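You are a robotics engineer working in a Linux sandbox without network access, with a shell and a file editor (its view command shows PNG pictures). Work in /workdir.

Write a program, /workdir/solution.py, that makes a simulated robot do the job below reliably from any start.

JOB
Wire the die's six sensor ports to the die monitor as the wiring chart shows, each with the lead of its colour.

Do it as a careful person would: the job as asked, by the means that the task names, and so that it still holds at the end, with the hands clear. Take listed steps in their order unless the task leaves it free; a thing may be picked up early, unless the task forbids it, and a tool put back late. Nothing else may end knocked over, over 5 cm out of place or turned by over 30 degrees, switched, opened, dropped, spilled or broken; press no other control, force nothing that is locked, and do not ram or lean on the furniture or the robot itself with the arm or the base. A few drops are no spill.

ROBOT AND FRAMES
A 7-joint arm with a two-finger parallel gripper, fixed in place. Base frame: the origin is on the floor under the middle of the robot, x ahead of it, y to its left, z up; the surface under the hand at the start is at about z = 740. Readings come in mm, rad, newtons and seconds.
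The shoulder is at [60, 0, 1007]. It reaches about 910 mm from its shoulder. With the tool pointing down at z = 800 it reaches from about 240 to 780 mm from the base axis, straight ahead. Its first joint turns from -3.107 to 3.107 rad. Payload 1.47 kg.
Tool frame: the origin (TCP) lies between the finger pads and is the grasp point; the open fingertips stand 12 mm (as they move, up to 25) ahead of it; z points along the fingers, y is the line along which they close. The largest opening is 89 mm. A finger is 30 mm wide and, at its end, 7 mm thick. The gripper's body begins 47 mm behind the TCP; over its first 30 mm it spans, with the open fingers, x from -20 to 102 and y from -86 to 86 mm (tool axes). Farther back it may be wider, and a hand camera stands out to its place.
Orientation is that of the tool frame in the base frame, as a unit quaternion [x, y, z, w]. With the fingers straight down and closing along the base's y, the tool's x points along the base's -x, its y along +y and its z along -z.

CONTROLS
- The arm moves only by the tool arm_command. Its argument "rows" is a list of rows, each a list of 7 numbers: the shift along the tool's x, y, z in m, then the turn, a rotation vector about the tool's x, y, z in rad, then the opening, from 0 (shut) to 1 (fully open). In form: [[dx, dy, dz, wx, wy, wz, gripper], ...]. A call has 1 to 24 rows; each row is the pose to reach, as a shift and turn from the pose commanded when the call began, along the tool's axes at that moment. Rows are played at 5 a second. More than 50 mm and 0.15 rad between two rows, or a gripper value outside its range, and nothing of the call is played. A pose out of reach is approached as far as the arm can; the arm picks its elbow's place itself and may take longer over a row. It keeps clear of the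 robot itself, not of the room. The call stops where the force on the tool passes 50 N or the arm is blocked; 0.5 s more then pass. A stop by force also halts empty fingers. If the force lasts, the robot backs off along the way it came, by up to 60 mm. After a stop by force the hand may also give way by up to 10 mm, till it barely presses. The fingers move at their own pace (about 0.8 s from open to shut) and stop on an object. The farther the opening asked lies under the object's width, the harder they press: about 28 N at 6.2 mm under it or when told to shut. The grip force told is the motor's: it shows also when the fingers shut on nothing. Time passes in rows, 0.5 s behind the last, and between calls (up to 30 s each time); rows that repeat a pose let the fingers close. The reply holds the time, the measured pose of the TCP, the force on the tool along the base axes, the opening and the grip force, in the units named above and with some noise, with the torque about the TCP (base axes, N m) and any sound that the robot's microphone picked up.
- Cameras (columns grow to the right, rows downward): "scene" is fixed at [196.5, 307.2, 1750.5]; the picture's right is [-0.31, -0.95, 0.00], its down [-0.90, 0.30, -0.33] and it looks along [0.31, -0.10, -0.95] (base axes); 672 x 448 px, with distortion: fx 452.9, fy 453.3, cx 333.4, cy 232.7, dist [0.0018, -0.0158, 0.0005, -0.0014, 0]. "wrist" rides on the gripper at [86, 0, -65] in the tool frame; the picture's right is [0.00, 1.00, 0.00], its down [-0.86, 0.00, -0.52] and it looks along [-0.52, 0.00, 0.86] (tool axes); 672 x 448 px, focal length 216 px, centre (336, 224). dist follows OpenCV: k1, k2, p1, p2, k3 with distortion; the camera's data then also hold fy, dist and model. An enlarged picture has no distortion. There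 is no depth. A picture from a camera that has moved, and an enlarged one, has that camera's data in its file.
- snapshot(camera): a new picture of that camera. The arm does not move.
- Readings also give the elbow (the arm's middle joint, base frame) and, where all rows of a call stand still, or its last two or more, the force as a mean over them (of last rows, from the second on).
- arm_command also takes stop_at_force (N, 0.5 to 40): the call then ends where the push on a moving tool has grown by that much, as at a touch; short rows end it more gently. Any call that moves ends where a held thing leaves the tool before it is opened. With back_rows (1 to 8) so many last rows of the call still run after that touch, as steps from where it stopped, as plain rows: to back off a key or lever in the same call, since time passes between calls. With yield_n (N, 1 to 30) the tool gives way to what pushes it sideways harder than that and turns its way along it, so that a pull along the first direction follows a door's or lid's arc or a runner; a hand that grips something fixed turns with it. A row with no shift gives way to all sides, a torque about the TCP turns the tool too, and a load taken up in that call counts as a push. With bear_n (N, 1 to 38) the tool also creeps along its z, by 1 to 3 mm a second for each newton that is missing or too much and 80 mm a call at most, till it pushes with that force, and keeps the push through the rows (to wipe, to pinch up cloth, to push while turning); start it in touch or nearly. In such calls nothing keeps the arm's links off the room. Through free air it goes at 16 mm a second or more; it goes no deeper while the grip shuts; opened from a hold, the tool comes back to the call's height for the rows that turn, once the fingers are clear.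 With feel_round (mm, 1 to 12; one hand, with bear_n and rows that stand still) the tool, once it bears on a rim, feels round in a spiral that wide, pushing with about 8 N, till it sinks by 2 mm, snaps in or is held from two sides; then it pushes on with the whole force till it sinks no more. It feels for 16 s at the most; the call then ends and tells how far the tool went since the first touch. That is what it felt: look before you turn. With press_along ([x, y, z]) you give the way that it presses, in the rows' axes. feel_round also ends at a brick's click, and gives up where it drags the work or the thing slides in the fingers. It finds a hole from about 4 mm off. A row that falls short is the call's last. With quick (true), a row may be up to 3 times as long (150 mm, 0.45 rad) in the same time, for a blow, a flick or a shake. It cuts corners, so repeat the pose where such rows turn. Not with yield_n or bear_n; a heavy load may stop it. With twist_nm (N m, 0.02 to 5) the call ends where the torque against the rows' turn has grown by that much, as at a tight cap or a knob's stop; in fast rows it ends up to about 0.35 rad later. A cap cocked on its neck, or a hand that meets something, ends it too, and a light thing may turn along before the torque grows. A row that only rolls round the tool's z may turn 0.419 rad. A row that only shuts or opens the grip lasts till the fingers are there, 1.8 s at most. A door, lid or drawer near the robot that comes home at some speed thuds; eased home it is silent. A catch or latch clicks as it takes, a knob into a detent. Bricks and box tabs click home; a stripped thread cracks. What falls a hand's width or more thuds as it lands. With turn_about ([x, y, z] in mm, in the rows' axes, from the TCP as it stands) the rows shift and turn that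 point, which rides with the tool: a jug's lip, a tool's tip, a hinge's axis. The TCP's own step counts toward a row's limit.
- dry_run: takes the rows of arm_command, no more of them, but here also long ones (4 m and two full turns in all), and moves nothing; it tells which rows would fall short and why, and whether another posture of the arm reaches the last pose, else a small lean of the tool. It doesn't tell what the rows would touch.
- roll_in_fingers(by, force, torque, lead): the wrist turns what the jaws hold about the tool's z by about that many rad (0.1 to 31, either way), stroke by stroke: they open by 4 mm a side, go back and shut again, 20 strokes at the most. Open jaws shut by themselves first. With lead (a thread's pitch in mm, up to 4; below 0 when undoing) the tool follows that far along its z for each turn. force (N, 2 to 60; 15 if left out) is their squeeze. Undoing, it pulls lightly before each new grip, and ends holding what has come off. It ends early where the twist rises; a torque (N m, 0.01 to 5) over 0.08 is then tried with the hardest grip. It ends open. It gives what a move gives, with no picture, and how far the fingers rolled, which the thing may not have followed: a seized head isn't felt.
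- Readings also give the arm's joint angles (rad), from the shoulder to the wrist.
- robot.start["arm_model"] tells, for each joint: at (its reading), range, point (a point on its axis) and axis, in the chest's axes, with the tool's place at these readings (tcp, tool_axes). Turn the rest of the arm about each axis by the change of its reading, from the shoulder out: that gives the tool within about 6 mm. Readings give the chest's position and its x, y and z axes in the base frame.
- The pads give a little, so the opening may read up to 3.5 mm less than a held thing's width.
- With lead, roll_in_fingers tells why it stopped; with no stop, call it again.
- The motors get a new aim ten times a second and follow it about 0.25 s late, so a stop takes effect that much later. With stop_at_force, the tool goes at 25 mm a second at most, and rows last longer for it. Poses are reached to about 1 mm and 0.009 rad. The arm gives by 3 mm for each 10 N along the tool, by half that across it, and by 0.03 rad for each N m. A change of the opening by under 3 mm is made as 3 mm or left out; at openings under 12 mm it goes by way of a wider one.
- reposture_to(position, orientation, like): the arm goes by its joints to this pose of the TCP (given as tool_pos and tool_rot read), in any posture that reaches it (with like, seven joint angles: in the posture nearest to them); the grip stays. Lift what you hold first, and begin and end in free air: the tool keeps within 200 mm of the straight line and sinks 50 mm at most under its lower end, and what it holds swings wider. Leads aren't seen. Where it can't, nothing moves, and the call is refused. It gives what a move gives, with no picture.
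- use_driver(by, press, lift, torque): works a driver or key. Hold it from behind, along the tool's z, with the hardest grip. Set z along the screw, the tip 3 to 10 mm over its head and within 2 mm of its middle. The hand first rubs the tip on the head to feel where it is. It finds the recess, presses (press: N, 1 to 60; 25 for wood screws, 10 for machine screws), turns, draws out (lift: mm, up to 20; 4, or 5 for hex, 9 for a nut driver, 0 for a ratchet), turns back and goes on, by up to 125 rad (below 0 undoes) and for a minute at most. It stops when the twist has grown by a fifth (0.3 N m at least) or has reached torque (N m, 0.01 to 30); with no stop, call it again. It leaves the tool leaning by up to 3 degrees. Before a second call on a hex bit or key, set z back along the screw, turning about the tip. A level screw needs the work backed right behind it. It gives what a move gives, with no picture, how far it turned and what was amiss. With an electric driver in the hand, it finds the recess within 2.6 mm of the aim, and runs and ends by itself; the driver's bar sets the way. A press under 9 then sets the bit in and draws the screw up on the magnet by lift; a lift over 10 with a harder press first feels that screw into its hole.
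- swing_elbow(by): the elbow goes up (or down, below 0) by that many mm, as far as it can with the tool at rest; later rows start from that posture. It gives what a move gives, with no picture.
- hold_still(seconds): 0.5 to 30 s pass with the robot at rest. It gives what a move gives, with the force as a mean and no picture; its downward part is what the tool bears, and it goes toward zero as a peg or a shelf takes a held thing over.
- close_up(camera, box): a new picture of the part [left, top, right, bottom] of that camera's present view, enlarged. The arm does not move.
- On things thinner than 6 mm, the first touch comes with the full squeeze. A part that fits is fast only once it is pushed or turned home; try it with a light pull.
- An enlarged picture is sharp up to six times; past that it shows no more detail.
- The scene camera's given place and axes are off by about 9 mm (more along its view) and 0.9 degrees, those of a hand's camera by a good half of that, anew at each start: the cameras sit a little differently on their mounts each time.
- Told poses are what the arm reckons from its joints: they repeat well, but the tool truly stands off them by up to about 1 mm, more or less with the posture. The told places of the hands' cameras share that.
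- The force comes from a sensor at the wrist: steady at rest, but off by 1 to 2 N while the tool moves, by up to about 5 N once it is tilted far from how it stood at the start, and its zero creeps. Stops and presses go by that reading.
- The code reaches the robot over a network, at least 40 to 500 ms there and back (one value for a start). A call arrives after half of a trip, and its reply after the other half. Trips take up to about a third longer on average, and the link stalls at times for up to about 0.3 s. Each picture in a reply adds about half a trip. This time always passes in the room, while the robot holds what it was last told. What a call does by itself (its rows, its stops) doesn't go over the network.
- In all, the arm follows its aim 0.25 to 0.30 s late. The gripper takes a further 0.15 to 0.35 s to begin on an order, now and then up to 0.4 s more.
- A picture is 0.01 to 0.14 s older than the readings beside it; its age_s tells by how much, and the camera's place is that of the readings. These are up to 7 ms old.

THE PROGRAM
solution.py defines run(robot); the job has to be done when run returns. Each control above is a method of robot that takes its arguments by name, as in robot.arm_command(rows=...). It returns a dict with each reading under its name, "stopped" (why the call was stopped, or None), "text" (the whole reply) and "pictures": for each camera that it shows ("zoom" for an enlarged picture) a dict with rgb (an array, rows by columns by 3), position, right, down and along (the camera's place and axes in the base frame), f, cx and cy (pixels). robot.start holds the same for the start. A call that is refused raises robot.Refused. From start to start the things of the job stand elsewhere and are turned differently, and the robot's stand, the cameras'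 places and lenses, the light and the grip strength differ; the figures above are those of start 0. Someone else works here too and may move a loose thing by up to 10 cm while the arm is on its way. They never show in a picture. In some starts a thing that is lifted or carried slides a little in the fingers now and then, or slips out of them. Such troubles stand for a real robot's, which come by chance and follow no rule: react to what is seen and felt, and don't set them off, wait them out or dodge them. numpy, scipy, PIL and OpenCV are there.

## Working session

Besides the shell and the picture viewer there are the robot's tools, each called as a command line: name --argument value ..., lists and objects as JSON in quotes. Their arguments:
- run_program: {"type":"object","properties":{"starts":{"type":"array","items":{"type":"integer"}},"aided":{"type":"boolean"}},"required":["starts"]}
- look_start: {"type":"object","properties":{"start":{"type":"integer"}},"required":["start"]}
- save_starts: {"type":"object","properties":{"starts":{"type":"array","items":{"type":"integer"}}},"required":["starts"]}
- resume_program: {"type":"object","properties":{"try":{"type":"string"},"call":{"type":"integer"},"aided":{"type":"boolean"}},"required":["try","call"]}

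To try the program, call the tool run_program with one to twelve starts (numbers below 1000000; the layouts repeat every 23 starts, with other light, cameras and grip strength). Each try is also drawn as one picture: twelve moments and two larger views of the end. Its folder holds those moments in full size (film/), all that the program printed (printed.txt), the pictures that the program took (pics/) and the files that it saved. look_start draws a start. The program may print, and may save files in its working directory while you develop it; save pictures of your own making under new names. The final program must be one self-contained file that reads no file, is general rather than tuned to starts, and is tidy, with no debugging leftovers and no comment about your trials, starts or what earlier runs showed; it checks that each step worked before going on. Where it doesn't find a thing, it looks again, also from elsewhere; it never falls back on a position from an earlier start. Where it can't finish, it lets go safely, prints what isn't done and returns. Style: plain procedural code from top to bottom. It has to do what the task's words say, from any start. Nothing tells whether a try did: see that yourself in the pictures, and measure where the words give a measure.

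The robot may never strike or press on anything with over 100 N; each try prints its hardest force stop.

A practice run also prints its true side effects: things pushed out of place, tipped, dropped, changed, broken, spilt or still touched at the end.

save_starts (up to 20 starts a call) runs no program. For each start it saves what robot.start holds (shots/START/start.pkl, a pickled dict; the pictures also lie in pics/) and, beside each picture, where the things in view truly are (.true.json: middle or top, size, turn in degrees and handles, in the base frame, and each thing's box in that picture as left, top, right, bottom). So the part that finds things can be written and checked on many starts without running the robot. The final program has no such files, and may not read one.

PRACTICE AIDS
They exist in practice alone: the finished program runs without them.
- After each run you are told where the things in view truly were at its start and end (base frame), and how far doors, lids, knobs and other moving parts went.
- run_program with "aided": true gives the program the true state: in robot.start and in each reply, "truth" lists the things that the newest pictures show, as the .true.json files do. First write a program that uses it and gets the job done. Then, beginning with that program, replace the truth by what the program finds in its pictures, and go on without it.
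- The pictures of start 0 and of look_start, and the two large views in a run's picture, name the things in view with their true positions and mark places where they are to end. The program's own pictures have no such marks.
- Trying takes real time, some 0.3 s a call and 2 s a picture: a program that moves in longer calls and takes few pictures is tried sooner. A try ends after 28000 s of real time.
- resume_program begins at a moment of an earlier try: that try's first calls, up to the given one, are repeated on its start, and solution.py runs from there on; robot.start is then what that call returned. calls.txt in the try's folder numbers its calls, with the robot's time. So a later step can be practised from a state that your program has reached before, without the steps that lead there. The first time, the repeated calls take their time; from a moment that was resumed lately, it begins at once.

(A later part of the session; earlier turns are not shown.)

```bash
cd /workdir && cat src/d_ports.py src/e_plugs.py
```

```text
# ---------------------------------------------------------------- ports

def find_rings(view, middle, half_x, half_y, spacing=0.7):
    """The rings of the free ports on the level of middle, as (point, how yellow it is around)."""
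    grid = level_grid(middle, half_x, half_y, spacing)
    top = sample(view["rgb"], view, grid).astype(np.float32)
    n = int((PORT_RADIUS + 4) / spacing)
    radius = np.hypot(*np.mgrid[-n:n + 1, -n:n + 1]) * spacing
    ring = np.clip((PORT_RADIUS - radius) / spacing + 0.5, 0, 1) * np.clip((radius - 6) / spacing + 0.5, 0, 1)
    match = cv2.matchTemplate(top[..., 2], ring.astype(np.float32), cv2.TM_CCOEFF_NORMED)
    peaks = (match == ndimage.maximum_filter(match, n)) & (match > 0.68)
    rings = []
    for i, j in np.argwhere(peaks[1:-1, 1:-1]) + 1:
        fine = [0.5 * (a - c) / min(a - 2 * b + c, -1e-6) for a, b, c in (match[i - 1:i + 2, j], match[i, j - 1:j + 2])]
        red, _, blue = np.median(top[i:i + 2 * n + 1, j:j + 2 * n + 1][radius > PORT_RADIUS + 2], axis=0)
        rings.append((grid[i + n, j + n] - spacing * np.array([*fine, 0]), (red - blue) / (red + blue + 20)))
    return rings


def row_ports(row):
    """The six ports of a row (x, y, z, bearing of its back, rise to the left), from left to right."""
    return row[:3] + np.outer(2.5 - np.arange(6), heading(row[3] + np.pi / 2) + row[4] * UP) * PORT_PITCH


def find_rows(rings):
    """The die's and the monitor's row of ports among the rings, as far as all six are seen."""
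    rows = {}
    for name, yellow in (("die", True), ("monitor", False)):
        points = np.array([point for point, tint in rings if (tint > 0.25) == yellow])
        for left in points:
            for right in points:
                span = left - right
                if span[1] > 0 and abs(np.linalg.norm(span) / (5 * PORT_PITCH) - 1) < 0.08:
                    even = np.linspace(left, right, 6)
                    if np.linalg.norm(even[:, None] - points, axis=2).min(axis=1).max() < 3:
                        rows[name] = np.array([*(left + right) / 2, azimuth(span) - np.pi / 2, 0.0])
    return rows


def sight_ports(view, name):
    """The ports of a box that a view shows near their known places, as (index, point)."""
    ports = row_ports(state["rows"][name])
    sightings = []
    for point, tint in find_rings(view, state["rows"][name][:3], 75, 135):
        misses = np.linalg.norm(ports - point, axis=1)
        if misses.min() < 0.45 * PORT_PITCH and (tint > 0.25) == (name == "die"):
            sightings.append((misses.argmin(), point))
    return sightings


def calibrate(views):
    """Fit the camera's mount and both rows to the ports seen from several sides. Gives the usual miss."""
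    names = list(state["rows"])
    seen = []
    for view in views:
        for k, name in enumerate(names):
            sightings = sight_ports(view, name)
            if len(sightings) >= 2:
                seen.append((view, k, [i for i, _ in sightings], project(view, np.array([p for _, p in sightings]))))

    def misses(guess):
        parts = [guess[:3] * 0.15, guess[3:6] * 80, guess[10::5] * 10]
        for view, k, indices, pixels in seen:
            ports = row_ports(guess[6 + 5 * k:11 + 5 * k])[indices]
            scale = np.linalg.norm(ports - view["eye"], axis=1, keepdims=True) / view["f"]
            parts.append(((project(corrected(view, guess[:6]), ports) - pixels) * scale).ravel())
        return np.concatenate(parts)

    fit = least_squares(misses, np.concatenate([state["mount"], *state["rows"].values()]), loss="soft_l1",
                        f_scale=0.7, x_scale="jac")
    state["mount"] = fit.x[:6]
    state["rows"] = {name: fit.x[6 + 5 * k:11 + 5 * k] for k, name in enumerate(names)}
    state["bench"] = min(row[2] for row in state["rows"].values()) - BOX_HEIGHT
    return np.percentile(np.abs(fit.fun), 75) if len(seen) >= len(views) else np.inf


def free_ports(name):
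    return sorted(ports[name] for colour, ports in state["wiring"].items() if (colour, name) not in state["plugged"])


def track_row(name, view, slack):
    """Follow a box by the rings of its free ports, if it stands more than slack off. True if they show its place."""
    row, free = state["rows"][name], free_ports(name)
    rings = np.array([point[0] + 1j * point[1] for point, tint in find_rings(view, row[:3], 140, 220)
                      if (tint > 0.25) == (name == "die")])
    if not free or not len(rings):
        return False
    along = 1j * (2.5 - np.array(free)) * PORT_PITCH
    middle, turn = row[0] + 1j * row[1], np.exp(1j * row[3])
    turns = [turn] + [(a - b) / (along[0] - along[-1]) for a in rings for b in rings if a != b and len(free) > 1]
    places = [(middle, turn)] + [(ring - t / abs(t) * along[0], t / abs(t)) for t in turns for ring in rings
                                 if abs(t / turn - 1) < 0.7]
    best = None
    for centre, way in places:
        gaps = rings - (centre + way * along)[:, None]
        gaps = gaps[np.arange(len(free)), np.abs(gaps).argmin(axis=1)]
        seen = np.abs(gaps) < 7
        moved = abs(centre - middle) + 100 * abs(way - turn)
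        if seen.any() and (moved == 0 or seen.all()) and moved < 190 and (not best or seen.sum() - moved / 200 > best[0]):
            best = (seen.sum() - moved / 200, centre, way, along[seen], (centre + way * along + gaps)[seen])
    if not best:
        return False
    _, centre, way, along, found = best
    if np.ptp(along.imag) > 1.5 * PORT_PITCH:
        way = np.exp(1j * np.angle(np.vdot(along - along.mean(), found)))
    centre = (found - way * along).mean()
    if abs(centre - middle) + 60 * abs(way - turn) > slack:
        state["rows"][name] = np.array([centre.real, centre.imag, row[2], np.angle(way), row[4]])
    return True


def box_frame(name, points):
    """Points as (behind the row, to its left, over the bench)."""
    row = state["rows"][name]
    return (points - [*row[:2], state["bench"]]) @ np.column_stack([heading(row[3]), heading(row[3] + np.pi / 2), UP])


def box_gap(points):
    """How far points are from the boxes, the plugs that stand in them and the chart behind them."""
    gap = boxes_middle()[0] + 90 - points[..., 0] + np.clip(np.abs(points[..., 1] - boxes_middle()[1]) - 330, 0, None)
    for name, (front, back, half) in BOXES.items():
        local = box_frame(name, points)
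        solids = [([front, -half, 0], [back, half, BOX_HEIGHT])]
        if any(box == name for _, box in state["plugged"]):
            solids.append(([-8, -100, 0], [8, 100, BOX_HEIGHT + 70]))
        for low, high in solids:
            gap = np.minimum(gap, np.linalg.norm(local - np.clip(local, low, high), axis=-1))
    return gap


def boxes_middle():
    return np.mean([row[:3] for row in state["rows"].values()], axis=0)


def row_corners(name):
    return np.vstack([around(port, 28) for port in row_ports(state["rows"][name])[[0, 5]]])


def find_boxes():
    """Look down on the bench until both rows of ports are found. Gives the views that showed them."""
    level = state["bench"] + BOX_HEIGHT
    for x, y, lean in ((430, 120, 10), (500, 250, 5), (500, 0, 5), (380, 170, 0)):
        if not swing_to(*viewing_pose(np.array([x, y, level + 400]), 0, lean * DEG)):
            continue
        settle()
        rows, views = {}, []
        for aside in (50, 250, -150):
            middle = np.array([x + 220, y + aside, level])
            views.append(picture_of(around(middle, 200), 2.0))
            rows = {**find_rows(find_rings(views[-1], middle, 260, 350, 1.0)), **rows}
            if len(rows) == 2:
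                state["rows"] = rows
                return views
    return []


def survey_ports():
    """Find both boxes, then view their ports from several sides to calibrate the hand camera."""
    for _ in range(2):
        views = find_boxes()
        if not views:
            continue
        for name, yaw, lean, eye in (("die", 80, -45, (-50, 120, 250)), ("die", -90, -45, (-50, -120, 250)),
                                     ("die", 0, -25, (-30, 0, 230)), ("die", 0, 28, (-110, 0, 180)),
                                     ("monitor", 0, 28, (-110, -40, 180)), ("monitor", 0, -5, (-110, -120, 230)),
                                     ("monitor", -80, -35, (-90, -100, 240))):
            poses = [viewing_pose(state["rows"][name][:3] + eye + [shift, 0, 0], yaw * DEG, lean * DEG)
                     for shift in (0, -50, 50, -100)]
            if any(swing_to(*pose) for pose in poses):
                settle()
                views.append(picture_of(row_corners(name)))
        if len(views) >= 5:
            calibrate(views)
            if calibrate([corrected(view) for view in views]) < 1.5:
                return True
    return False


# ---------------------------------------------------------------- finding plugs
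# A plug is a dict of its colour, its pin's tip and the axis that points out of the pin.

def balance(views):
    """Take the colour of the bench, which fills most of these views, for grey."""
    pixels = np.vstack([view["rgb"][::4, ::4].reshape(-1, 3) for view in views]) + 4.0
    state["grey"] = np.median(pixels / pixels[:, 1:2], axis=0).astype(np.float32)


def likeness(rgb, colour):
    """How much each pixel has the colour: 0 to 1, or for white a level that counts only against its surroundings."""
    rgb = cv2.GaussianBlur(rgb.astype(np.float32), (0, 0), 0.7) / state["grey"]
    hue, saturation, value = cv2.split(cv2.cvtColor(rgb, cv2.COLOR_RGB2HSV))
    saturation = saturation * value / (value + 8)
    if colour == "white":
        warmth = np.clip((rgb[..., 0] - rgb[..., 2]) / (value + 8), -0.08, 0.06)
        return 1.2 * np.log(value + 8) + 6 * warmth - 5 * np.clip(saturation - 0.14, 0, 0.3)
    middle, spread = HUES[colour]
    off = np.abs((hue - middle + 180) % 360 - 180)
    return np.clip((saturation - 0.1) / 0.4, 0, 1) * np.clip((spread - off) / 4, 0, 1)


def colour_map(rgb, colour):
    """Where a level picture of 1 mm a pixel shows a lead's colour, from 0 to 1."""
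    level = likeness(rgb, colour)
    if colour != "white":
        return level
    ground = np.maximum(level, likeness(np.dstack([rgb.min(axis=2)] * 3), colour))
    ground = cv2.medianBlur(np.clip(ground * 35, 0, 255).astype(np.uint8), 51) / np.float32(35)
    return np.clip((level - ground - 0.12) / 0.3, 0, 1)


def plug_pattern():
    """Points (along the axis from the body's middle, across) and weights that tell a lying plug from the rest."""
    parts = (((-10, 10), (-4, 0, 4), 0.7), ((-34, -16), (0,), 0.4), ((-34, -22), (-8, 8), -0.3),
             ((-10, 10), (-14, 14), -0.4), ((20, 32), (-3, 3), -0.4))
    points = [[(a, b) for a in np.linspace(*along, 6) for b in across] for along, across, _ in parts]
    return np.vstack(points), np.concatenate([[part[2] / len(p)] * len(p) for part, p in zip(parts, points)])


def spot_plugs(shown, grid, colour):
    """The plugs in a colour map over a level grid, the likeliest first."""
    thick = cv2.GaussianBlur(shown, (0, 0), 4.5)
    pattern, weights = plug_pattern()
    turns = np.arange(0, 2 * np.pi, 7.5 * DEG)
    turned = (pattern @ [1, 1j]) * np.exp(1j * turns)[:, None]
    shifts = (np.arange(-6, 7, 2)[:, None] + 1j * np.arange(-4, 5, 2)).ravel() * np.exp(1j * turns)[:, None]
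    found = []
    for i, j in np.argwhere((thick == ndimage.maximum_filter(thick, 21)) & (thick > 0.5)):
        if any(np.linalg.norm(grid[i, j] - body_of(plug)) < 12 for plug in found):
            continue
        offsets = shifts[:, :, None] + turned[:, None]
        scores = ndimage.map_coordinates(shown, [i - offsets.real, j - offsets.imag], order=1) @ weights
        k, m = np.unravel_index(scores.argmax(), scores.shape)
        if scores[k, m] > 0.55:
            axis = heading(turns[k])
            tip = grid[i, j] + [shifts[k, m].real, shifts[k, m].imag, 0] + BODY_MIDDLE * axis
            found.append({"colour": colour, "tip": tip, "axis": axis, "score": scores[k, m]})
    found.sort(key=lambda plug: -plug["score"])
    return [plug for k, plug in enumerate(found)
            if all(np.linalg.norm(body_of(plug) - body_of(other)) > 14 for other in found[:k])]


def body_of(plug):
    return plug["tip"] - BODY_MIDDLE * plug["axis"]


def plug_outline(tip, axis, eye):
    """Points on the outline of a plug's coloured body as seen from eye, and the way outward at each."""
    aside = np.cross(axis, eye - tip)
    graze = np.arccos(min(PLUG_RADIUS / np.linalg.norm(aside), 1))
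    aside = unit(aside)
    facing = np.cross(aside, axis)
    rear = 0.5 + np.clip((tip - BODY_END * axis - eye) @ axis / 25, -1, 1) / 2
    sides = np.linspace(BODY_START + 2.5, BODY_END - 2.5, 6)
    back = np.r_[sides, sides, [BODY_START] * 7, [BODY_END] * 4]
    turn = np.r_[[graze] * 6, [-graze] * 6, np.linspace(-0.9, 0.9, 7),
                 np.array([0.85, 1.05, -0.85, -1.05]) * (1 - 2 * round(rear)) + np.pi * round(rear)]
    radial = np.outer(np.cos(turn), facing) + np.outer(np.sin(turn), aside)
    radius = PLUG_RADIUS - np.r_[[0] * 12, [0.3] * 7, [0.6] * 4]
    outward = np.vstack([radial[:12], [axis] * 7, [-axis] * 4])
    return tip - np.outer(back, axis) + radial * radius[:, None], outward


def fit_outline(views, colour, place, spread, reaches=(5.0, 3.0, 1.5)):
    """Fit a plug's outline to the edges of its colour in the views.

    place(x) gives the plug's tip and axis for the unknowns x, whose likely size is spread.
    Gives the tip, the axis and the share of the outline that lies on an edge.
    """
    levels = [likeness(view["rgb"], colour) for view in views]
    guess = np.zeros(len(spread))
    for reach in reaches:
        edges = []
        for view, level in zip(views, levels):
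            points, outward = plug_outline(*place(guess), view["eye"])
            pixels = project(view, points)
            normals = project(view, points + outward) - pixels
            normals /= np.linalg.norm(normals, axis=1, keepdims=True) + 1e-9
            scale = view["f"] / ((points[0] - view["eye"]) @ view["axes"][:, 2])
            spacing = max(0.12, 0.4 / scale)
            steps = np.arange(-reach - 1, reach + 1, spacing)
            lines = pixels[:, None] + normals[:, None] * steps[:, None] * scale - 0.5
            profiles = ndimage.map_coordinates(level, [lines[..., 1], lines[..., 0]], order=1, mode="nearest")
            drops = -ndimage.gaussian_filter1d(profiles, 2.5, axis=1, order=1) * 6.3
            best = (drops * np.exp(-0.5 * (steps / reach) ** 2)).argmax(axis=1)
            weights = np.clip(drops[np.arange(len(best)), best] / 0.2 - 0.25, 0, 1) * min(1.0, scale / 3)
            edges.append((view, pixels + normals * steps[best, None] * scale, normals / scale, weights))

        def gaps(x):
            return [((project(view, plug_outline(*place(x), view["eye"])[0]) - pixels) * normals).sum(axis=1)
                    for view, pixels, normals, _ in edges]

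        def misses(x):
            return np.concatenate([*(gap * edge[3] for gap, edge in zip(gaps(x), edges)), 0.3 * x / spread])

        guess = least_squares(misses, guess, loss="cauchy", f_scale=0.2 * reach, x_scale=spread, max_nfev=15).x
    _, _, normals, weights = edges[-1]
    fitting = (np.abs(gaps(guess)[-1]) < 0.5 + 0.5 * np.linalg.norm(normals, axis=1)) & (weights > 0.3 * weights.max())
    return *place(guess), fitting.mean()


def fit_lying(views, plug, rise=0.3):
    """A plug on the bench, placed exactly; rise is how far it may be from lying flat."""
    middle, bearing, pitch = body_of(plug), azimuth(plug["axis"]), np.arcsin(plug["axis"][2])

    def place(x):
        axis = heading(bearing + x[3]) * np.cos(pitch + x[4]) + UP * np.sin(pitch + x[4])
        return middle + x[:3] + BODY_MIDDLE * axis, axis

    tip, axis, share = fit_outline(views, plug["colour"], place, np.array([8, 8, rise, 0.3, rise / 60]))
    return dict(plug, tip=tip, axis=axis, share=share)


def edge_field(rgb, blur):
    """The products of a picture's gradients (xx, 2xy, yy), in units that its grain stays under."""
    gy, gx = np.gradient(cv2.GaussianBlur(np.sqrt(rgb.astype(np.float32) + 5), (0, 0), blur), axis=(0, 1))
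    field = np.dstack([(gx * gx).sum(axis=2), 2 * (gx * gy).sum(axis=2), (gy * gy).sum(axis=2)])
    return field / (9 * np.median(field[..., 0] + field[..., 2]) + 1e-6)


def rim_match(view, field, places):
    """How well edges run along the rims of a plug at these places (x, y, z of its rear face, tilt), from 0 to 1."""
    x, y, z, tilt = places.T[..., None, None]
    back, radius, arc = RIMS.T[..., None]
    turn = arc * np.linspace(-1, 1, 13)
    along, over = REAR_FACE - back, radius * np.cos(turn)
    pixels = project(view, np.stack([x - along * np.cos(tilt) - over * np.sin(tilt), y + radius * np.sin(turn),
                                     z + along * np.sin(tilt) - over * np.cos(tilt)], axis=-1))
    dx, dy = np.moveaxis(np.gradient(pixels, axis=2), -1, 0)
    read = cv2.remap(field, (pixels.reshape(len(places), -1, 2) - 0.5).astype(np.float32), None, cv2.INTER_LINEAR)
    xx, xy, yy = np.moveaxis(read.reshape(*dx.shape, 3), -1, 0)
    across = np.clip(xx * dy * dy - xy * dx * dy + yy * dx * dx, 0, None) / (dx * dx + dy * dy)
    return (np.sqrt(across) / (1 + np.sqrt(xx + yy))).mean(axis=(1, 2))


def fit_rims(view, tip, axis):
    """Fit a plug between the fingers to a view in the tool frame, from where it was. Gives tip, axis and match."""
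    known = np.r_[tip - REAR_FACE * axis, np.arcsin(axis[2])]
    sight = unit((known[:3] - view["eye"]) * [1, 0, 1])
    ways = np.array([[*sight, 0], [0, 1, 0, 0], [sight[2], 0, -sight[0], 0], [0, 0, 0, DEG]])
    places = np.array([[*known[:3], tilt * DEG] for tilt in (-10, 0, 10, 20, 30, 40)] + [known])
    for blur, steps, counts in ((2.0, (5, 0.8, 0.4, 1.5), (2, 1, 22, 3)), (1.4, (1.6, 0.25, 0.15, 0.6), (2, 2, 2, 2)),
                                (1.0, (0.7, 0.1, 0.06, 0.3), (2, 1, 2, 2)), (1.0, (0.3, 0.05, 0.03, 0.12), (2, 1, 2, 2))):
        field = edge_field(view["rgb"], blur)
        shifts = np.stack(np.meshgrid(*[step * np.arange(-n, n + 1) for step, n in zip(steps, counts)]), axis=-1)
        for k in range(len(places) - (blur == 2.0)):
            near = places[k] + shifts.reshape(-1, 4) @ ways
            places[k] = near[rim_match(view, field, near).argmax()]
    matches = rim_match(view, field, places)
    best = (matches - 0.25 * np.abs(places[:, 3] - known[3]).clip(0, 0.3)).argmax()
    axis = np.array([-np.cos(places[best, 3]), 0, np.sin(places[best, 3])])
    return places[best, :3] + REAR_FACE * axis, axis, matches[best]
```

```bash
cd /workdir && cat src/h_hand.py
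```

```text
# ---------------------------------------------------------------- handling a plug

def hand_points(opening):
    """Points on the surface of the fingers, the gripper's body and the camera, in the tool frame."""
    points = [(x, y, z) for x in (45, 70, 91, 112) for y in (-22, 0, 22) for z in (-100, -75, -52)]
    for z in np.arange(25, -96, -6):
        half, out = (np.interp(z, HAND_SLICES[:, 0], HAND_SLICES[:, k]) for k in (1, 2))
        points += [(x, side * (opening / 2 + out), z) for x in (-half, 0, half) for side in (-1, 0, 1)]
    return np.array(points)


def grip_pose(plug, grip, back=GRIP_BACK):
    """The pose that has the fingers' lowest corner on the bench beside a lying plug, so far back from its tip."""
    tilt, roll = grip
    corner = (plug["tip"] - back * plug["axis"]) * [1, 1, 0] + (state["bench"] + 18.5 * abs(np.sin(roll))) * UP
    twist = np.clip(wrap(azimuth(-plug["axis"]) - outward(corner)), -172 * DEG, 172 * DEG)
    angles = np.array([outward(corner) + twist, -tilt, roll])
    return corner - hand_axes(angles) @ FINGER_CORNER, angles


def hand_gap(pos, angles, opening):
    return box_gap(pos + hand_points(opening) @ hand_axes(angles).T).min()


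def grip_for(plug):
    """The first of the grips for which the hand has room and reach at this plug; None if there is none."""
    for grip in GRIPS[:3] if plug.get("cable") else GRIPS:
        pos, angles = grip_pose(plug, grip)
        if hand_gap(pos, angles, PLUG_OPENING) > 2.5 and posture_for(pos + 25 * UP, angles) is not None:
            return grip
    return None


def finger_room(scene, plug, back=GRIP_BACK):
    """How far other leads keep from where the fingers come down beside a plug."""
    across = np.cross(UP, plug["axis"])
    feet = [plug["tip"] - (back - a) * plug["axis"] + side * b * across
            for a in (-1, 4, 9) for b in (10, 13, 17) for side in (-1, 1)]
    return room_at(scene, plug["colour"], np.array(feet)).min()


def hover_over(pos, angles, height):
    """Bring the hand over a pose on the bench, farther out or in where it can't stand straight over it."""
    return any(swing_to(pos + height * UP + shift * heading(outward(pos)), angles) for shift in (0, 35, -35, 70, -70))


def look_closely(plug):
    """The plug, or the place on a cable, as the hand sees it now (None if it is gone), and what lies around it."""
    settle()
    view = picture_of(around(body_of(plug), 60))
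    scene = map_leads([view], level_grid([*body_of(plug)[:2], state["bench"] + PLUG_RADIUS], 110, 110, 1.0))
    if plug.get("cable"):
        return cable_hold(scene, plug["colour"], plug["tip"] - GRIP_BACK * plug["axis"], plug["axis"]), scene
    near = [found for found in scene["plugs"][plug["colour"]] if np.linalg.norm(body_of(found) - body_of(plug)) < 60]
    found = near and fit_lying([view], near[0], 2.0)
    return (found if found and found["share"] > 0.5 else None), scene


def touch_down(pos, angles):
    """Lower the fingers until they touch. Gives how far over pos they stop."""
    glide(pos - 8 * UP, angles, step=4, stop_at_force=4)
    return state["pos"][2] - pos[2]


def spread(pos, angles):
    """Brush aside what the fingers stand on, by opening them while they press on it lightly."""
    for opening in (31, 41, 53):
        if hand_gap(pos, angles, opening) > 1:
            glide([*pos[:2], state["pos"][2] - 2], angles, opening)
            touch_down(pos, angles)
    glide(pos + 45 * UP, angles)


def take(plug):
    """Take a lying plug by its body, or a cable, and lift it off the bench. True if the fingers hold it."""
    tolerated = 3.0
    for _ in range(4):
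        grip = grip_for(plug)
        if grip is None or not hover_over(*grip_pose(plug, grip), 105):
            return False
        set_opening(PLUG_OPENING)
        expected, (plug, scene) = plug, look_closely(plug)
        if plug is None:
            return False
        if np.linalg.norm(plug["tip"] - expected["tip"]) > 20 or plug["axis"] @ expected["axis"] < 0.94:
            continue
        grip = grip_for(plug)
        if grip is None:
            return False
        tilt, roll = grip
        back = max((GRIP_BACK, GRIP_BACK - 4, GRIP_BACK + 3), key=lambda b: min(finger_room(scene, plug, b), 3))
        pos, angles = grip_pose(plug, grip, back)
        glide(pos + 30 * UP, angles)
        height = touch_down(pos, angles)
        if height > tolerated:
            tolerated = 8.0
            spread(pos, angles)
            continue
        glide([*pos[:2], state["pos"][2] + (0.4 if roll or plug.get("cable") else 1.3)], angles)
        width = set_opening(0)["width"]
        axis, under = (np.array([-np.cos(t), 0, np.sin(t)]) for t in (tilt, tilt + np.pi / 2))
        tip = FINGER_CORNER + back * axis + (height + 1.5 - PLUG_RADIUS) * under
        state["held"] = {"colour": plug["colour"], "tilt": tilt, "grasp": (tip, axis), "width": width}
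        if (1.5 < width < 12 if plug.get("cable") else 12 < width < 18) and carry(state["pos"] + 30 * UP, angles):
            return True
        break
    let_go()
    return False


def holding():
    return state["reply"]["width"] > 0.7 * state["held"]["width"]


def let_go():
    """Open the fingers and lift them clear of the bench."""
    set_opening(PLUG_OPENING + 4)
    rise()


def rise():
    """Lift the hand over the boxes' height, and away from the robot where it is too near for that."""
    pos = state["pos"]
    spare = max(0.0, 270 - np.linalg.norm((pos - SHOULDER)[:2]))
    glide([*(pos + spare * heading(outward(pos)))[:2], max(pos[2], state["bench"] + 135)])


def see_held():
    """Look where the held plug sits in the fingers. True if it can be pushed home like that."""
    tip, axis = state["held"]["grasp"]
    view = picture_of(around(state["pos"] + state["axes"] @ (tip - BODY_MIDDLE * axis), 30))
    tip, axis, match = fit_rims(corrected(dict(view, told=state["camera"][:2])), tip, axis)
    if match < 0.54:
        return False
    state["held"].update(grasp=(tip, axis), match=match)
    spare = (tip - FINGER_CORNER * [-1, 0, 1]) @ axis - PORT_DEPTH
    return 17 * DEG < np.arcsin(axis[2]) < 37 * DEG and spare > 2


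def carry(point, angles):
    """Carry what is held to a point, or as near as the arm reaches. False if it is held back or lost."""
    for share in np.arange(0, 0.6, 0.08):
        pos = point + share * (SHOULDER - point) * [1, 1, 0]
        twist = np.clip(wrap(angles[0] - outward(pos)), -170 * DEG, 170 * DEG)
        reachable = np.array([outward(pos) + twist, *angles[1:]])
        if posture_for(pos, reachable) is not None:
            return glide(pos, reachable, stop_at_force=5) and holding()
    return False


def level(yaw):
    """The hand's angles that keep the held plug level, with its cable leaving toward yaw."""
    return np.array([yaw, -state["held"]["tilt"], 0])


def hoist(far_end):
    """Peel the held lead off the bench toward its far end until it hangs free. If it is caught, it is put back."""
    start, angles = state["pos"], state["angles"]
    for share, height in ((0.4, 0.55), (0.75, 1.0)):
        point = start + share * (far_end - start)
        point = np.array([min(point[0], boxes_middle()[0] - 160), point[1], state["bench"] + height * HANG_HEIGHT])
        if not carry(point, angles):
            if holding():
                carry(start, angles)
                set_down()
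            return False
    return True


def land(spot, port):
    """Let the hanging end of the held lead down on a spot, and pay the lead out from there toward a port."""
    before = port - 150 * heading(outward(port))
    top = spot + HANG_OFFSET * unit((before - spot) * [1, 1, 0])
    run_out = np.linalg.norm((before - top)[:2])
    yaw = azimuth(spot - before)
    return all(carry(np.array([*point[:2], state["bench"] + height]), angles) for point, height, angles in (
        (top, HANG_HEIGHT, level(yaw)), ((top + before) / 2, HANG_HEIGHT - 0.6 * run_out, level(yaw)),
        (before, max(HANG_HEIGHT - 1.15 * run_out, 140), [outward(port), 10 * DEG, 0])))


def set_down():
    """Lower what is held onto the bench where the hand is, and let go of it."""
    angles = level(state["angles"][0])
    pos = np.array([*state["pos"][:2], state["bench"] - (hand_axes(angles) @ FINGER_CORNER)[2]])
    glide(pos + 30 * UP, angles, stop_at_force=10)
    touch_down(pos, angles)
    glide(state["pos"] + 1.3 * UP, angles)
    let_go()


def lay(spot, axis):
    """Lay the held plug down at a spot, pointing along axis. False if it had to be let go elsewhere."""
    pos, angles = grip_pose({"tip": spot + BODY_MIDDLE * axis, "axis": axis}, (state["held"]["tilt"], 0))
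    start = state["pos"]
    front = np.array([min(start[0], boxes_middle()[0] - 150), start[1], max(start[2], state["bench"] + 100)])
    arrived = carry(front, state["angles"]) and carry(pos + 60 * UP, angles)
    set_down()
    return arrived


def upright_pose(tip, yaw):
    """The pose that has the held plug pointing straight down with its tip at that place."""
    place, axis = state["held"]["grasp"]
    angles = np.array([yaw, np.pi / 2 - np.arcsin(axis[2]), 0])
    return tip - hand_axes(angles) @ place, angles


def held_tip():
    return state["pos"] + state["axes"] @ state["held"]["grasp"][0]


def port_yaw(name, port):
    """The bearing from which the hand comes to a port: near the arm's own, and between the port's neighbours."""
    return np.clip(outward(port), state["rows"][name][3] - 28 * DEG, state["rows"][name][3] + 28 * DEG)


def stand_off(port):
    """Go to where the hand waits in front of a port."""
    return any(swing_to(*upright_pose(port - back * heading(outward(port)) + height * UP, outward(port)))
               for back, height in ((70, 60), (50, 70), (30, 85)))


def feed(aim, angles, drop):
    """Lower the held plug by a step, or raise it. Gives the force that it then bears.

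    Under load the arm gives forward, which would turn the plug in the fingers, so its tip is kept over aim.
    Sideways it yields to the port.
    """
    forward, aside = heading(outward(aim)), heading(outward(aim) + np.pi / 2)
    force = state["reply"]["contact_force"] - state["weight"]
    ahead = 0.8 * (aim - held_tip()) @ forward - 0.2 * drop * (force[2] > 1)
    shift = ahead * forward + 0.15 * (force @ aside) * aside - drop * UP
    pitch = 0.8 * Rotation.from_matrix(state["axes"].T @ hand_axes(angles)).as_rotvec()[1]
    play([[*(state["axes"].T @ shift / 1000), 0, pitch, 0, state["grip"]]] * 3,
         turn_about=state["held"]["grasp"][0].tolist())
    return load()


def load():
    return state["reply"]["contact_force"][2] - state["weight"][2]


def bear(aim, angles, force, step):
    """Feed the held plug down until it bears this force or clicks. Gives how far it sank since it touched."""
    touched = None
    for _ in range(14):
        if touched is None and load() > 1.5:
            touched = held_tip()[2]
        if load() > force or "snap" in state["sounds"] or held_tip()[2] < aim[2] - 17 or not holding():
            break
        feed(aim, angles, step)
    return 0.0 if touched is None else touched - held_tip()[2]


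def relieve(aim, angles):
    """Raise the hand until it no longer presses on the plug."""
    for _ in range(8):
        if load() > 2.5:
            feed(aim, angles, -min(0.7 * load(), 8))


def push_home(port, yaw, force):
    """Feel for the hole with the plug that hangs just over a port, and push it in. True if it has clicked in."""
    state["weight"] = np.array(settle()["contact_force"])
    state["sounds"] = ""
    aside = heading(outward(port) + np.pi / 2)
    for turn in (None, 0, 180, -60, 120, -120, 60):
        aim = port + state["aside"] * aside + (0 if turn is None else 2.6 * heading(yaw + turn * DEG))
        pos, angles = upright_pose(aim + 3 * UP, yaw)
        glide(pos, angles)
        entered = bear(aim, angles, 8.5, 2.8) > 0.8
        if entered:
            bear(aim, angles, force, 3.5)
        relieve(aim, angles)
        if "snap" in state["sounds"]:
            state["aside"] = (state["aside"] + np.clip((held_tip() - port) @ aside, -2, 2)) / 2
            return True
        for _ in range(6):
            if held_tip()[2] < port[2] + 2:
                feed(aim, angles, -4)
        if entered or not holding():
            break
    return False


def sweep(port, yaw, way):
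    """Brush a cable off a port with the held plug's pin, backward (1) or forward (-1)."""
    along = way * heading(yaw)
    for place in (-20 * along + 14 * UP, -20 * along + 1.5 * UP, 25 * along + 1.5 * UP, 8 * UP):
        glide(*upright_pose(port + place, yaw), step=8, stop_at_force=4)


def leave_port():
    """Let go of a plug that stands in its port, and draw the hand back and up."""
    set_opening(PLUG_OPENING)
    glide(state["pos"] - 35 * state["axes"][:, 2], stop_at_force=8)
    glide(state["pos"] - 45 * heading(state["angles"][0]) + 45 * UP, stop_at_force=8)


def lift_over(port, anchor):
    """Lift the held plug high before its port, so that its cable clears the plugs between there and its other end."""
    high = port + np.sqrt(max(ARCH_SPAN ** 2 - np.sum((port - anchor) ** 2), 130 ** 2)) * UP
    return all(carry(high - back * heading(outward(port)), [outward(port), tilt * DEG, 0])
               for back, tilt in ((120, 10), (20, 20)))


def plug_in(name):
    """Bring the held plug to its port in a box and push it in. Where that fails, the hand comes back with it."""
    colour = state["held"]["colour"]
    port = port_of(colour, name)
    for way in (0, 1, -1):
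        if not stand_off(port) or not holding():
            break
        settle()
        track_row(name, picture_of(around(port, 110)), 0.0)
        port = port_of(colour, name)
        if not see_held():
            break
        yaw = port_yaw(name, port)
        glide(*upright_pose(port - 45 * heading(yaw) + 14 * UP, yaw))
        if way:
            sweep(port, yaw, way)
            see_held()
        over = glide(*upright_pose(port + 5 * UP, yaw), stop_at_force=8) and holding()
        if over and push_home(port, yaw, 27 if way else 21):
            state["plugged"].add((colour, name))
            leave_port()
            return True
        glide(state["pos"] + 10 * UP, stop_at_force=10)
        glide(state["pos"] - 45 * heading(yaw) + 25 * UP, stop_at_force=10)
    swing_to(port - 180 * heading(outward(port)) + 110 * UP, np.array([outward(port), -10 * DEG, 0]))
    return False


def shove(name, aside):
    """Push a box back off a cable with the shut fingers, so far to the left of its middle."""
    row = state["rows"][name]
    back, angles = heading(row[3]), np.array([row[3], 45 * DEG, 0])
    face = row[:3] + BOXES[name][0] * back + aside * np.cross(UP, back) - 14 * UP
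    pos = face - hand_axes(angles) @ FINGER_CORNER
    set_opening(0)
    if swing_to(pos - 15 * back + 130 * UP, angles):
        glide(pos - 15 * back + 25 * UP, angles)
        glide(pos - 15 * back, angles, stop_at_force=5)
        glide([*(pos + SHOVE * back)[:2], state["pos"][2]], angles, step=3, stop_at_force=38)
        glide(state["pos"] - 25 * back + 15 * UP, angles)
        rise()
```

```bash
cd /workdir && cat src/i_plan.py src/z_run.py
```

```text
# ---------------------------------------------------------------- choosing the next step

def spot_cost(scene, colour, spots):
    """How bad these places are for a loose plug: 0 where it is in easy reach, safe on the bench and by itself."""
    middle, reach = boxes_middle(), np.linalg.norm((spots - SHOULDER)[..., :2], axis=-1)
    lacks = (85 - box_gap(spots), spots[..., 0] - middle[0] + 30, 65 - on_bench(spots),
             np.abs(spots[..., 1] - middle[1]) - 420, 230 - reach, reach - 680)
    return 3 * np.clip(lacks, 0, None).sum(axis=0) + np.clip(35 - room_at(scene, colour, spots), 0, None)


def best_spot(scene, colour, centre, radius, toward):
    """The best place for a loose plug so far from a centre, by preference toward a point: its cost, spot and axis."""
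    axes = np.array([heading(turn) for turn in np.arange(60, 300, 1.5) * DEG])
    spots = np.array([*centre[:2], state["bench"] + PLUG_RADIUS]) + radius * axes
    costs = np.mean([spot_cost(scene, colour, spots + shift * axes) for shift in (-25, 0, 25)], axis=0)
    costs += 40 * np.clip(0.7 - axes @ unit((toward - centre) * [1, 1, 0]), 0, None)
    for best in costs.argsort()[:30:2]:
        swivelled = [heading(azimuth(axes[best]) + turn * DEG) for turn in (-25, 25)]
        if all(grip_for({"tip": spots[best] + BODY_MIDDLE * way, "axis": way}) == GRIPS[0] for way in swivelled):
            return costs[best], spots[best], axes[best]
    return costs.min() + 60, spots[costs.argmin()], axes[costs.argmin()]


def landing(scene, colour, name):
    """The cost and the spot for a lead's loose end while its other end goes into that box."""
    return best_spot(scene, colour, port_of(colour, name), PORT_SPAN + 20, port_of(colour, other_box(name)))[:2]


def far_end(scene, plug):
    """Where the other plug of a loose lead lies, or else its farthest point that is seen."""
    others = [body_of(other) for other in scene["plugs"][plug["colour"]] if other is not plug]
    points = np.vstack([*others] or [body_of(plug), scene["points"][plug["colour"]]])
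    return points[np.linalg.norm(points - body_of(plug), axis=1).argmax()]


def box_for(plug):
    """The box that a plug goes into. For a lead's first plug, the other box lies on its cable's side."""
    colour = plug["colour"]
    twist = wrap(azimuth(-plug["axis"]) - outward(plug["tip"]))
    return min(open_ends(colour), key=lambda name: twist * port_of(colour, name)[1])


def span(colour):
    return np.linalg.norm(port_of(colour, "die") - port_of(colour, "monitor"))


def lead_cost(scene, colour):
    """How late a lead's turn is.

    A half plugged lead comes first, and none before those that lie on it, which it would lift onto the boxes.
    Then come leads that reach in between the boxes, and then those with far ports, whose arches stand best.
    """
    offsets = scene["points"][colour] - boxes_middle()
    between = ((offsets[:, 0] > -10) & (np.abs(offsets[:, 1]) < 200)).sum() > 100
    turn = -900 if len(open_ends(colour)) == 1 else 600 * min(crossings(scene, colour), 2) - 300 * between
    return turn - span(colour) + 150 * state["setbacks"].count(colour)


def hold_cost(scene, plug):
    """How unlikely it is that the fingers get hold of a plug or a cable."""
    failed = sum(np.linalg.norm(body_of(plug) - place) < 30 for place in state["failures"])
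    return 10 * np.clip(3 - finger_room(scene, plug), 0, None) + 120 * failed


def best_cable_hold(scene, colour):
    """A hold on a lead's cable that the hand can take, as near to a loose end as may be; None if there is none."""
    points = scene["points"][colour][::40]
    half = len(open_ends(colour)) == 1
    if half:
        points = points[(np.linalg.norm(points - anchor_of(colour), axis=1) > 130) & (box_gap(points) > 25)]
    if not len(points):
        return None
    centre = anchor_of(colour) if half else points.mean(axis=0)
    holds = filter(None, (cable_hold(scene, colour, point, side * (point - centre)) for point in points for side in (1, -1)))
    ranked = sorted(holds, key=lambda hold: 3 * hold_cost(scene, hold) - np.linalg.norm(hold["tip"] - centre))
    return next((hold for hold in ranked[:60] if grip_for(hold)), None)


def choose(scene):
    """The plug to take next, or the hold on a cable whose plugs can't be taken; None if there is neither."""
    options = []
    for colour, plugs in scene["plugs"].items():
        turn = lead_cost(scene, colour)
        options.append((turn + 260, colour))
        for plug in plugs:
            grip = grip_for(plug)
            if grip:
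                cost = turn + hold_cost(scene, plug) + 90 * (grip != GRIPS[0]) + 150 * abs(grip[1])
                if len(open_ends(colour)) == 2:
                    cost += min(landing(scene, colour, box_for(plug))[0], 80)
                options.append((cost, plug))
    ranked = (option for _, option in sorted(options, key=lambda pair: pair[0]))
    return next(filter(None, (best_cable_hold(scene, o) if isinstance(o, str) else o for o in ranked)), None)


# ---------------------------------------------------------------- the job

def begin(robot):
    state.clear()
    state.update(robot=robot, model={key: np.array(value, float) for key, value in robot.start["arm_model"].items()},
                 chest=np.array(robot.start["chest position"], float), grip=1.0, mount=np.zeros(6), bench=740.0,
                 plugged=set(), failures=[], setbacks=[], shoves=[], wiring={}, sounds="", aside=0.0)
    note(robot.start)
    lens = as_view(robot.start["pictures"]["wrist"])
    state["camera"] = (state["axes"].T @ (lens["eye"] - state["pos"]), state["axes"].T @ lens["axes"], lens)


def free_cable(scene):
    """Push back a box that stands on a cable, as long as it stays well within its place. True if one was pushed."""
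    for name, (front, _, _) in BOXES.items():
        caught, row = caught_under(scene, name), state["rows"][name]
        earlier = [was for box, was in state["shoves"] if box == name] + [row]
        moved = row - earlier[0]
        if len(caught) and len(earlier) <= 4 and np.linalg.norm(moved[:2]) < 33 and abs(moved[3]) < 20 * DEG:
            state["shoves"].append((name, row))
            shove(name, np.clip(np.average(caught[:, 1], weights=caught[:, 0] - front), -85, 85))
            if not state["plugged"]:
                survey_ports()
            return True
    return False


def tug(scene, hold):
    """Drag the held cable out into the open, so that its plug follows."""
    colour, place = hold["colour"], hold["tip"] - GRIP_BACK * hold["axis"]
    centre, radius = place, 150.0
    if len(open_ends(colour)) == 1:
        centre = anchor_of(colour)
        radius = np.clip(np.linalg.norm(place - centre), 230, PORT_SPAN - 60)
    spot = best_spot(scene, colour, centre, radius, boxes_middle() - [300, 0, 0])[1]
    lay(spot, hold["axis"])


def wire(scene, plug):
    """Bring the held plug to its port and plug it in, or else lay it where it can be taken well. True if it is in."""
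    colour, name = plug["colour"], box_for(plug)
    port, fit = port_of(colour, name), state["held"]["tilt"] == GRIP_TILT
    if len(open_ends(colour)) == 2:
        centre, radius = landing(scene, colour, name)[1], LEAD_SPAN
        if not hoist(far_end(scene, plug)):
            return False
        ready = land(centre, port) and fit
    else:
        centre, radius = anchor_of(colour), PORT_SPAN - 20
        ready = fit and lift_over(port, centre)
    if ready and plug_in(name):
        return True
    if holding():
        lay(*best_spot(scene, colour, centre, radius, port)[1:])
    return False


def wire_all():
    """Plug in lead after lead. After a step that failed, the bench is looked at from another side."""
    troubles = 0
    for _ in range(45):
        if len(state["plugged"]) == 2 * len(COLOURS) or troubles > 8:
            return
        scene = survey_bench((0, 0, 220, -220)[troubles % 4])
        if scene and free_cable(scene):
            continue
        plug = scene and choose(scene)
        troubles += 1
        if not plug:
            continue
        if not take(plug):
            state["failures"].append(body_of(plug))
        elif plug.get("cable"):
            tug(scene, plug)
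        elif wire(scene, plug):
            troubles = 0
        elif state["held"]["tilt"] == GRIP_TILT:
            state["setbacks"].append(plug["colour"])


def run(robot):
    begin(robot)
    if not survey_ports():
        print("Not done: the ports of the die and the monitor were not found.")
        return
    survey_bench()
    state["wiring"] = read_chart()
    if not state["wiring"]:
        print("Not done: the wiring chart could not be read.")
        return
    wire_all()
```

```bash
cd /workdir && cat src/f_chart.py src/g_bench.py
```

```text
# ---------------------------------------------------------------- the chart

def glyph(mask):
    """The ink of one character, brought to a common size and contrast."""
    x, y, width, height = cv2.boundingRect(mask.astype(np.uint8))
    ink = cv2.resize(mask[y:y + height, x:x + width].astype(np.float32), (16, 24), interpolation=cv2.INTER_AREA)
    ink = cv2.GaussianBlur(ink, (0, 0), 1.2).ravel()
    return unit(ink - ink.mean())


def recognise(masks, characters):
    """Which of the characters each mask shows, none of them twice, and the poorest match."""
    models = []
    for character in characters:
        drawn = cv2.putText(np.zeros((120, 120), np.uint8), character, (20, 95), cv2.FONT_HERSHEY_SIMPLEX, 3, 1, 11)
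        if character == "1":
            drawn[90:101, 30:85] = 1
        models.append(glyph(drawn > 0))
    match = np.array([glyph(mask) for mask in masks]) @ np.transpose(models)
    rows, columns = linear_sum_assignment(-match)
    return columns.tolist(), match[rows, columns].min()


def find_swatch(face, paper, colour):
    """The middle, the way along and the size of the chart's patch of one colour; None if it isn't seen."""
    mask = cv2.morphologyEx((likeness(face, colour) > 0.4).astype(np.uint8), cv2.MORPH_CLOSE, np.ones((5, 5)))
    for outline in sorted(cv2.findContours(mask, cv2.RETR_EXTERNAL, cv2.CHAIN_APPROX_SIMPLE)[0],
                          key=cv2.contourArea, reverse=True)[:8]:
        corners = cv2.boxPoints(cv2.minAreaRect(outline))
        short, long = sorted([corners[1] - corners[0], corners[2] - corners[1]], key=np.linalg.norm)
        height, width, middle = np.linalg.norm(short), np.linalg.norm(long), corners.mean(axis=0)
        beside = middle + np.outer([-0.75, -0.65, 0.65, 0.75], long)
        if (height > 15 and 2.5 < width / height < 6 and cv2.contourArea(outline) > 0.6 * width * height
                and ndimage.map_coordinates(paper, beside.T[::-1], order=0).all()):
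            return middle, unit(long) * np.sign(long[0]), width, height
    return None


def chart_in(view):
    """The wiring that a view shows (None if it can't be read) and the places of the patches that it shows.

    The wiring holds the index of the die's and the monitor's port for each colour.
    The white lead's patch looks like the paper, so it takes the two ports that are left.
    """
    foot = boxes_middle() * [1, 1, 0] + [130, 0, state["bench"]]
    grid = (foot + np.arange(380, 0, -0.7)[:, None, None] * np.array([0.2, 0, 1])
            + np.arange(380, -380, -0.7)[None, :, None] * np.array([0, 1, 0]))
    face = sample(view["rgb"], view, grid)
    pale = face.min(axis=2)
    level = cv2.morphologyEx(pale, cv2.MORPH_CLOSE, np.ones((21, 21)))
    paper = level > 0.5 * np.percentile(level, 97)
    _, labels, stats, middles = cv2.connectedComponentsWithStats(((pale < 0.6 * level) & paper).astype(np.uint8))
    letters, digits, patches = [], [], []
    for middle, way, width, height in filter(None, (find_swatch(face, paper, colour) for colour in HUES)):
        patches.append(grid[int(middle[1]), int(middle[0])])
        along, across = (middles - middle) @ way / width, (middles - middle) @ [-way[1], way[0]] / height
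        wide, tall = stats[:, 2] / height, stats[:, 3] / height
        large = (np.abs(across) < 0.75) & (tall > 0.65) & (tall < 1.4) & (wide > 0.3) & (wide < 1.4)
        left = np.flatnonzero(large & (along > -2.5) & (along < -1))
        right = np.flatnonzero(large & (along > 0.6) & (along < 1.5))
        if len(left) and len(right):
            letters.append(labels == left[along[left].argmin()])
            digits.append(labels == right[along[right].argmin()])
    if len(letters) < len(HUES):
        return None, patches
    (die, letter_match), (monitor, digit_match) = recognise(letters, "ABCDEF"), recognise(digits, "123456")
    if min(letter_match, digit_match) < 0.3:
        return None, patches
    die, monitor = (ports + [i for i in range(6) if i not in ports] for ports in (die, monitor))
    return {colour: {"die": a, "monitor": b} for colour, a, b in zip(COLOURS, die, monitor)}, patches


def read_chart():
    """Look at the chart behind the boxes until two pictures give the same wiring."""
    middle, readings = boxes_middle(), []
    for eye in ((-110, 0, 240), (-90, -70, 280), (-110, 80, 260), (-160, 0, 300)):
        if not swing_to(*viewing_pose(middle + eye, 0, 35 * DEG)):
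            continue
        corners = middle + [[190, 280, 260], [190, -280, 260], [130, 0, -50]]
        for _ in range(2):
            wiring, patches = chart_in(picture_of(corners))
            if wiring and wiring in readings:
                return wiring
            readings.append(wiring)
            if patches:
                corners = np.vstack([np.add(patches, [0, 210, 45]), np.add(patches, [0, -130, -45])])
    return next(filter(None, readings[::-1]), None)


# ---------------------------------------------------------------- what lies on the bench

def open_ends(colour):
    """The boxes that a lead is still to be plugged into."""
    return [name for name in BOXES if (colour, name) not in state["plugged"]]


def port_of(colour, name):
    return row_ports(state["rows"][name])[state["wiring"][colour][name]]


def other_box(name):
    return next(other for other in BOXES if other != name)


def anchor_of(colour):
    """The port that a half plugged lead is in."""
    return port_of(colour, other_box(open_ends(colour)[0]))


def find_edge(view):
    """The bench's front edge, where it drops to the darker floor, as a point on it and the way inward."""
    grid = level_grid([boxes_middle()[0] - 320, boxes_middle()[1], state["bench"]], 130, 400, 2.0)
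    level = np.log(cv2.medianBlur(sample(view["rgb"], view, grid)[..., 0], 11) + 8.0)
    drop, columns = level[:-6] - level[6:], np.arange(level.shape[1])
    slopes, rows = np.linspace(-0.12, 0.12, 49), np.arange(len(drop))
    lines = rows[:, None, None] + slopes[:, None] * (columns - columns.mean())
    drops = ndimage.map_coordinates(drop, [lines, np.broadcast_to(columns, lines.shape)], order=1).clip(-0.3, 0.3)
    row, k = np.unravel_index(drops.mean(axis=2).argmax(), lines.shape[:2])
    return grid[row + 3].mean(axis=0), unit([1, -slopes[k], 0])


def on_bench(points):
    """How far points lie behind the bench's front edge."""
    return (points - state["edge"][0]) @ state["edge"][1]


def bench_in(view, grid):
    """Which points of a level grid a view shows, with no box in the way."""
    hidden = np.zeros(view["rgb"].shape[:2], np.uint8)
    for name, (front, back, half) in BOXES.items():
        row = state["rows"][name]
        corners = np.array([row[:3] + a * heading(row[3]) + b * heading(row[3] + np.pi / 2) - c * UP
                            for a in (front, back) for b in (-half, half) for c in (0, BOX_HEIGHT)])
        if ((corners - view["eye"]) @ view["axes"][:, 2]).min() > 20:
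            cv2.fillConvexPoly(hidden, cv2.convexHull(project(view, corners).astype(np.int32)), 255)
    return sample(255 - hidden, view, grid) == 255


def gaps_between(pieces):
    """The shortest lines that join the visible pieces of a lead, each as points along it."""
    joined, rest, lines = pieces[:1], pieces[1:], []
    while rest:
        known = np.vstack(joined)
        distances = [cdist(piece, known) for piece in rest]
        k = np.argmin([table.min() for table in distances])
        i, j = np.unravel_index(distances[k].argmin(), distances[k].shape)
        lines.append(np.linspace(rest[k][i], known[j], 20))
        joined.append(rest.pop(k))
    return lines


def map_leads(views, grid):
    """The unfinished leads in a level grid of 1 mm: their plugs, points and gaps, and the room around them."""
    top, seen = np.zeros(grid.shape, np.uint8), np.zeros(grid.shape[:2], bool)
    for view in views:
        shown = sample(np.full(view["rgb"].shape[:2], 255, np.uint8), view, grid) == 255
        top[shown], seen[shown] = sample(view["rgb"], view, grid)[shown], bench_in(view, grid)[shown]
    seen &= on_bench(grid) > 6
    top[~seen] = np.median(top[seen], axis=0) if seen.any() else 0
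    scene, masks = {"grid": grid, "plugs": {}, "points": {}, "gaps": {}, "room": {}}, {}
    for colour in filter(open_ends, COLOURS):
        shown = colour_map(top, colour) * seen
        scene["plugs"][colour] = spot_plugs(shown, grid, colour)[:len(open_ends(colour))]
        core = cv2.morphologyEx((shown > 0.5).astype(np.uint8), cv2.MORPH_OPEN, np.ones((3, 3)))
        count, labels, stats, _ = cv2.connectedComponentsWithStats((shown > 0.35).astype(np.uint8))
        long = np.flatnonzero((stats[:, 2:4].max(axis=1) > 18) & (np.bincount(labels[core > 0], minlength=count) > 40))
        masks[colour] = np.isin(labels, long).astype(np.uint8)
        scene["points"][colour] = grid[masks[colour] > 0]
        for plug in scene["plugs"][colour]:
            ends = [(grid[0, 0] - plug["tip"] + back * plug["axis"])[1::-1].round().astype(int) for back in (15, 38)]
            cv2.line(masks[colour], *ends, 1, 13)
        scene["gaps"][colour] = gaps_between([grid[labels == label][::4] for label in long])
    for colour in masks:
        others = sum((mask for other, mask in masks.items() if other != colour), np.zeros(seen.shape))
        scene["room"][colour] = cv2.distanceTransform((others == 0).astype(np.uint8), cv2.DIST_L2, 3)
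    return scene


def room_at(scene, colour, points):
    """How far points on the bench are from the leads of other colours."""
    cells = np.moveaxis((scene["grid"][0, 0] - points)[..., :2], -1, 0)
    return ndimage.map_coordinates(scene["room"][colour], cells.reshape(2, -1), order=1, cval=99).reshape(cells.shape[1:])


def cable_hold(scene, colour, place, way):
    """A hold on a cable near a place, told like a plug that points about that way; None if no bare cable is there."""
    points = scene["points"][colour]
    for radius in (16, 12):
        near = points[np.linalg.norm((points - place)[:, :2], axis=1) < radius]
        if len(near) < 30:
            return None
        place = near.mean(axis=0)
    spreads, ways = np.linalg.eigh(np.cov(near[:, :2].T))
    axis = np.array([*ways[:, 1], 0]) * np.sign(ways[:, 1] @ way[:2] + 1e-9)
    if spreads[0] > 7 or spreads[1] < 30:
        return None
    return {"colour": colour, "tip": place + GRIP_BACK * axis, "axis": axis, "cable": True}


def crossings(scene, colour):
    """How many times other leads lie across this one."""
    return sum((room_at(scene, colour, gap) < 3).mean() > 0.4 for gap in scene["gaps"][colour])


def caught_under(scene, name):
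    """The points of loose leads that run under a box, in the box's frame."""
    front, back, half = BOXES[name]
    gaps = [box_frame(name, gap) for colour, gaps in scene["gaps"].items() for gap in gaps
            if len(open_ends(colour)) == 2 and np.linalg.norm(gap[0] - gap[-1]) < 330]
    under = [gap[(gap[:, 0] > front + 2) & (gap[:, 0] < back) & (np.abs(gap[:, 1]) < half - 2)] for gap in gaps]
    return np.vstack([np.zeros((0, 3)), *under])


def survey_bench(aside=0.0):
    """Look down on the whole bench from over its middle, or from so far to the left of it."""
    middle = boxes_middle()
    eye = middle + [-200, aside, 400]
    set_opening(FULL_OPENING)
    if not any(swing_to(*viewing_pose(eye + shift, -outward(eye), -9 * DEG))
               for shift in ([0, 0, 0], [-40, -aside / 6, -30], [30, 0, -40], [-60, -aside / 3, -60])):
        return None
    settle()
    halves = [middle + [-140, side, -BOX_HEIGHT] for side in (-270, 270)]
    views = [picture_of([half + [270, 290, 0], half - [230, 290, 0]]) for half in halves]
    if "edge" not in state:
        balance(views)
        state["edge"] = find_edge(picture_of([middle + [-180, 400, -BOX_HEIGHT], middle - [460, 400, BOX_HEIGHT]]))
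    for name, view in zip(BOXES, views):
        track_row(name, view, 8.0)
    return map_leads(views, level_grid([middle[0] - 150, middle[1], state["bench"] + PLUG_RADIUS], 260, 560, 1.0))
```

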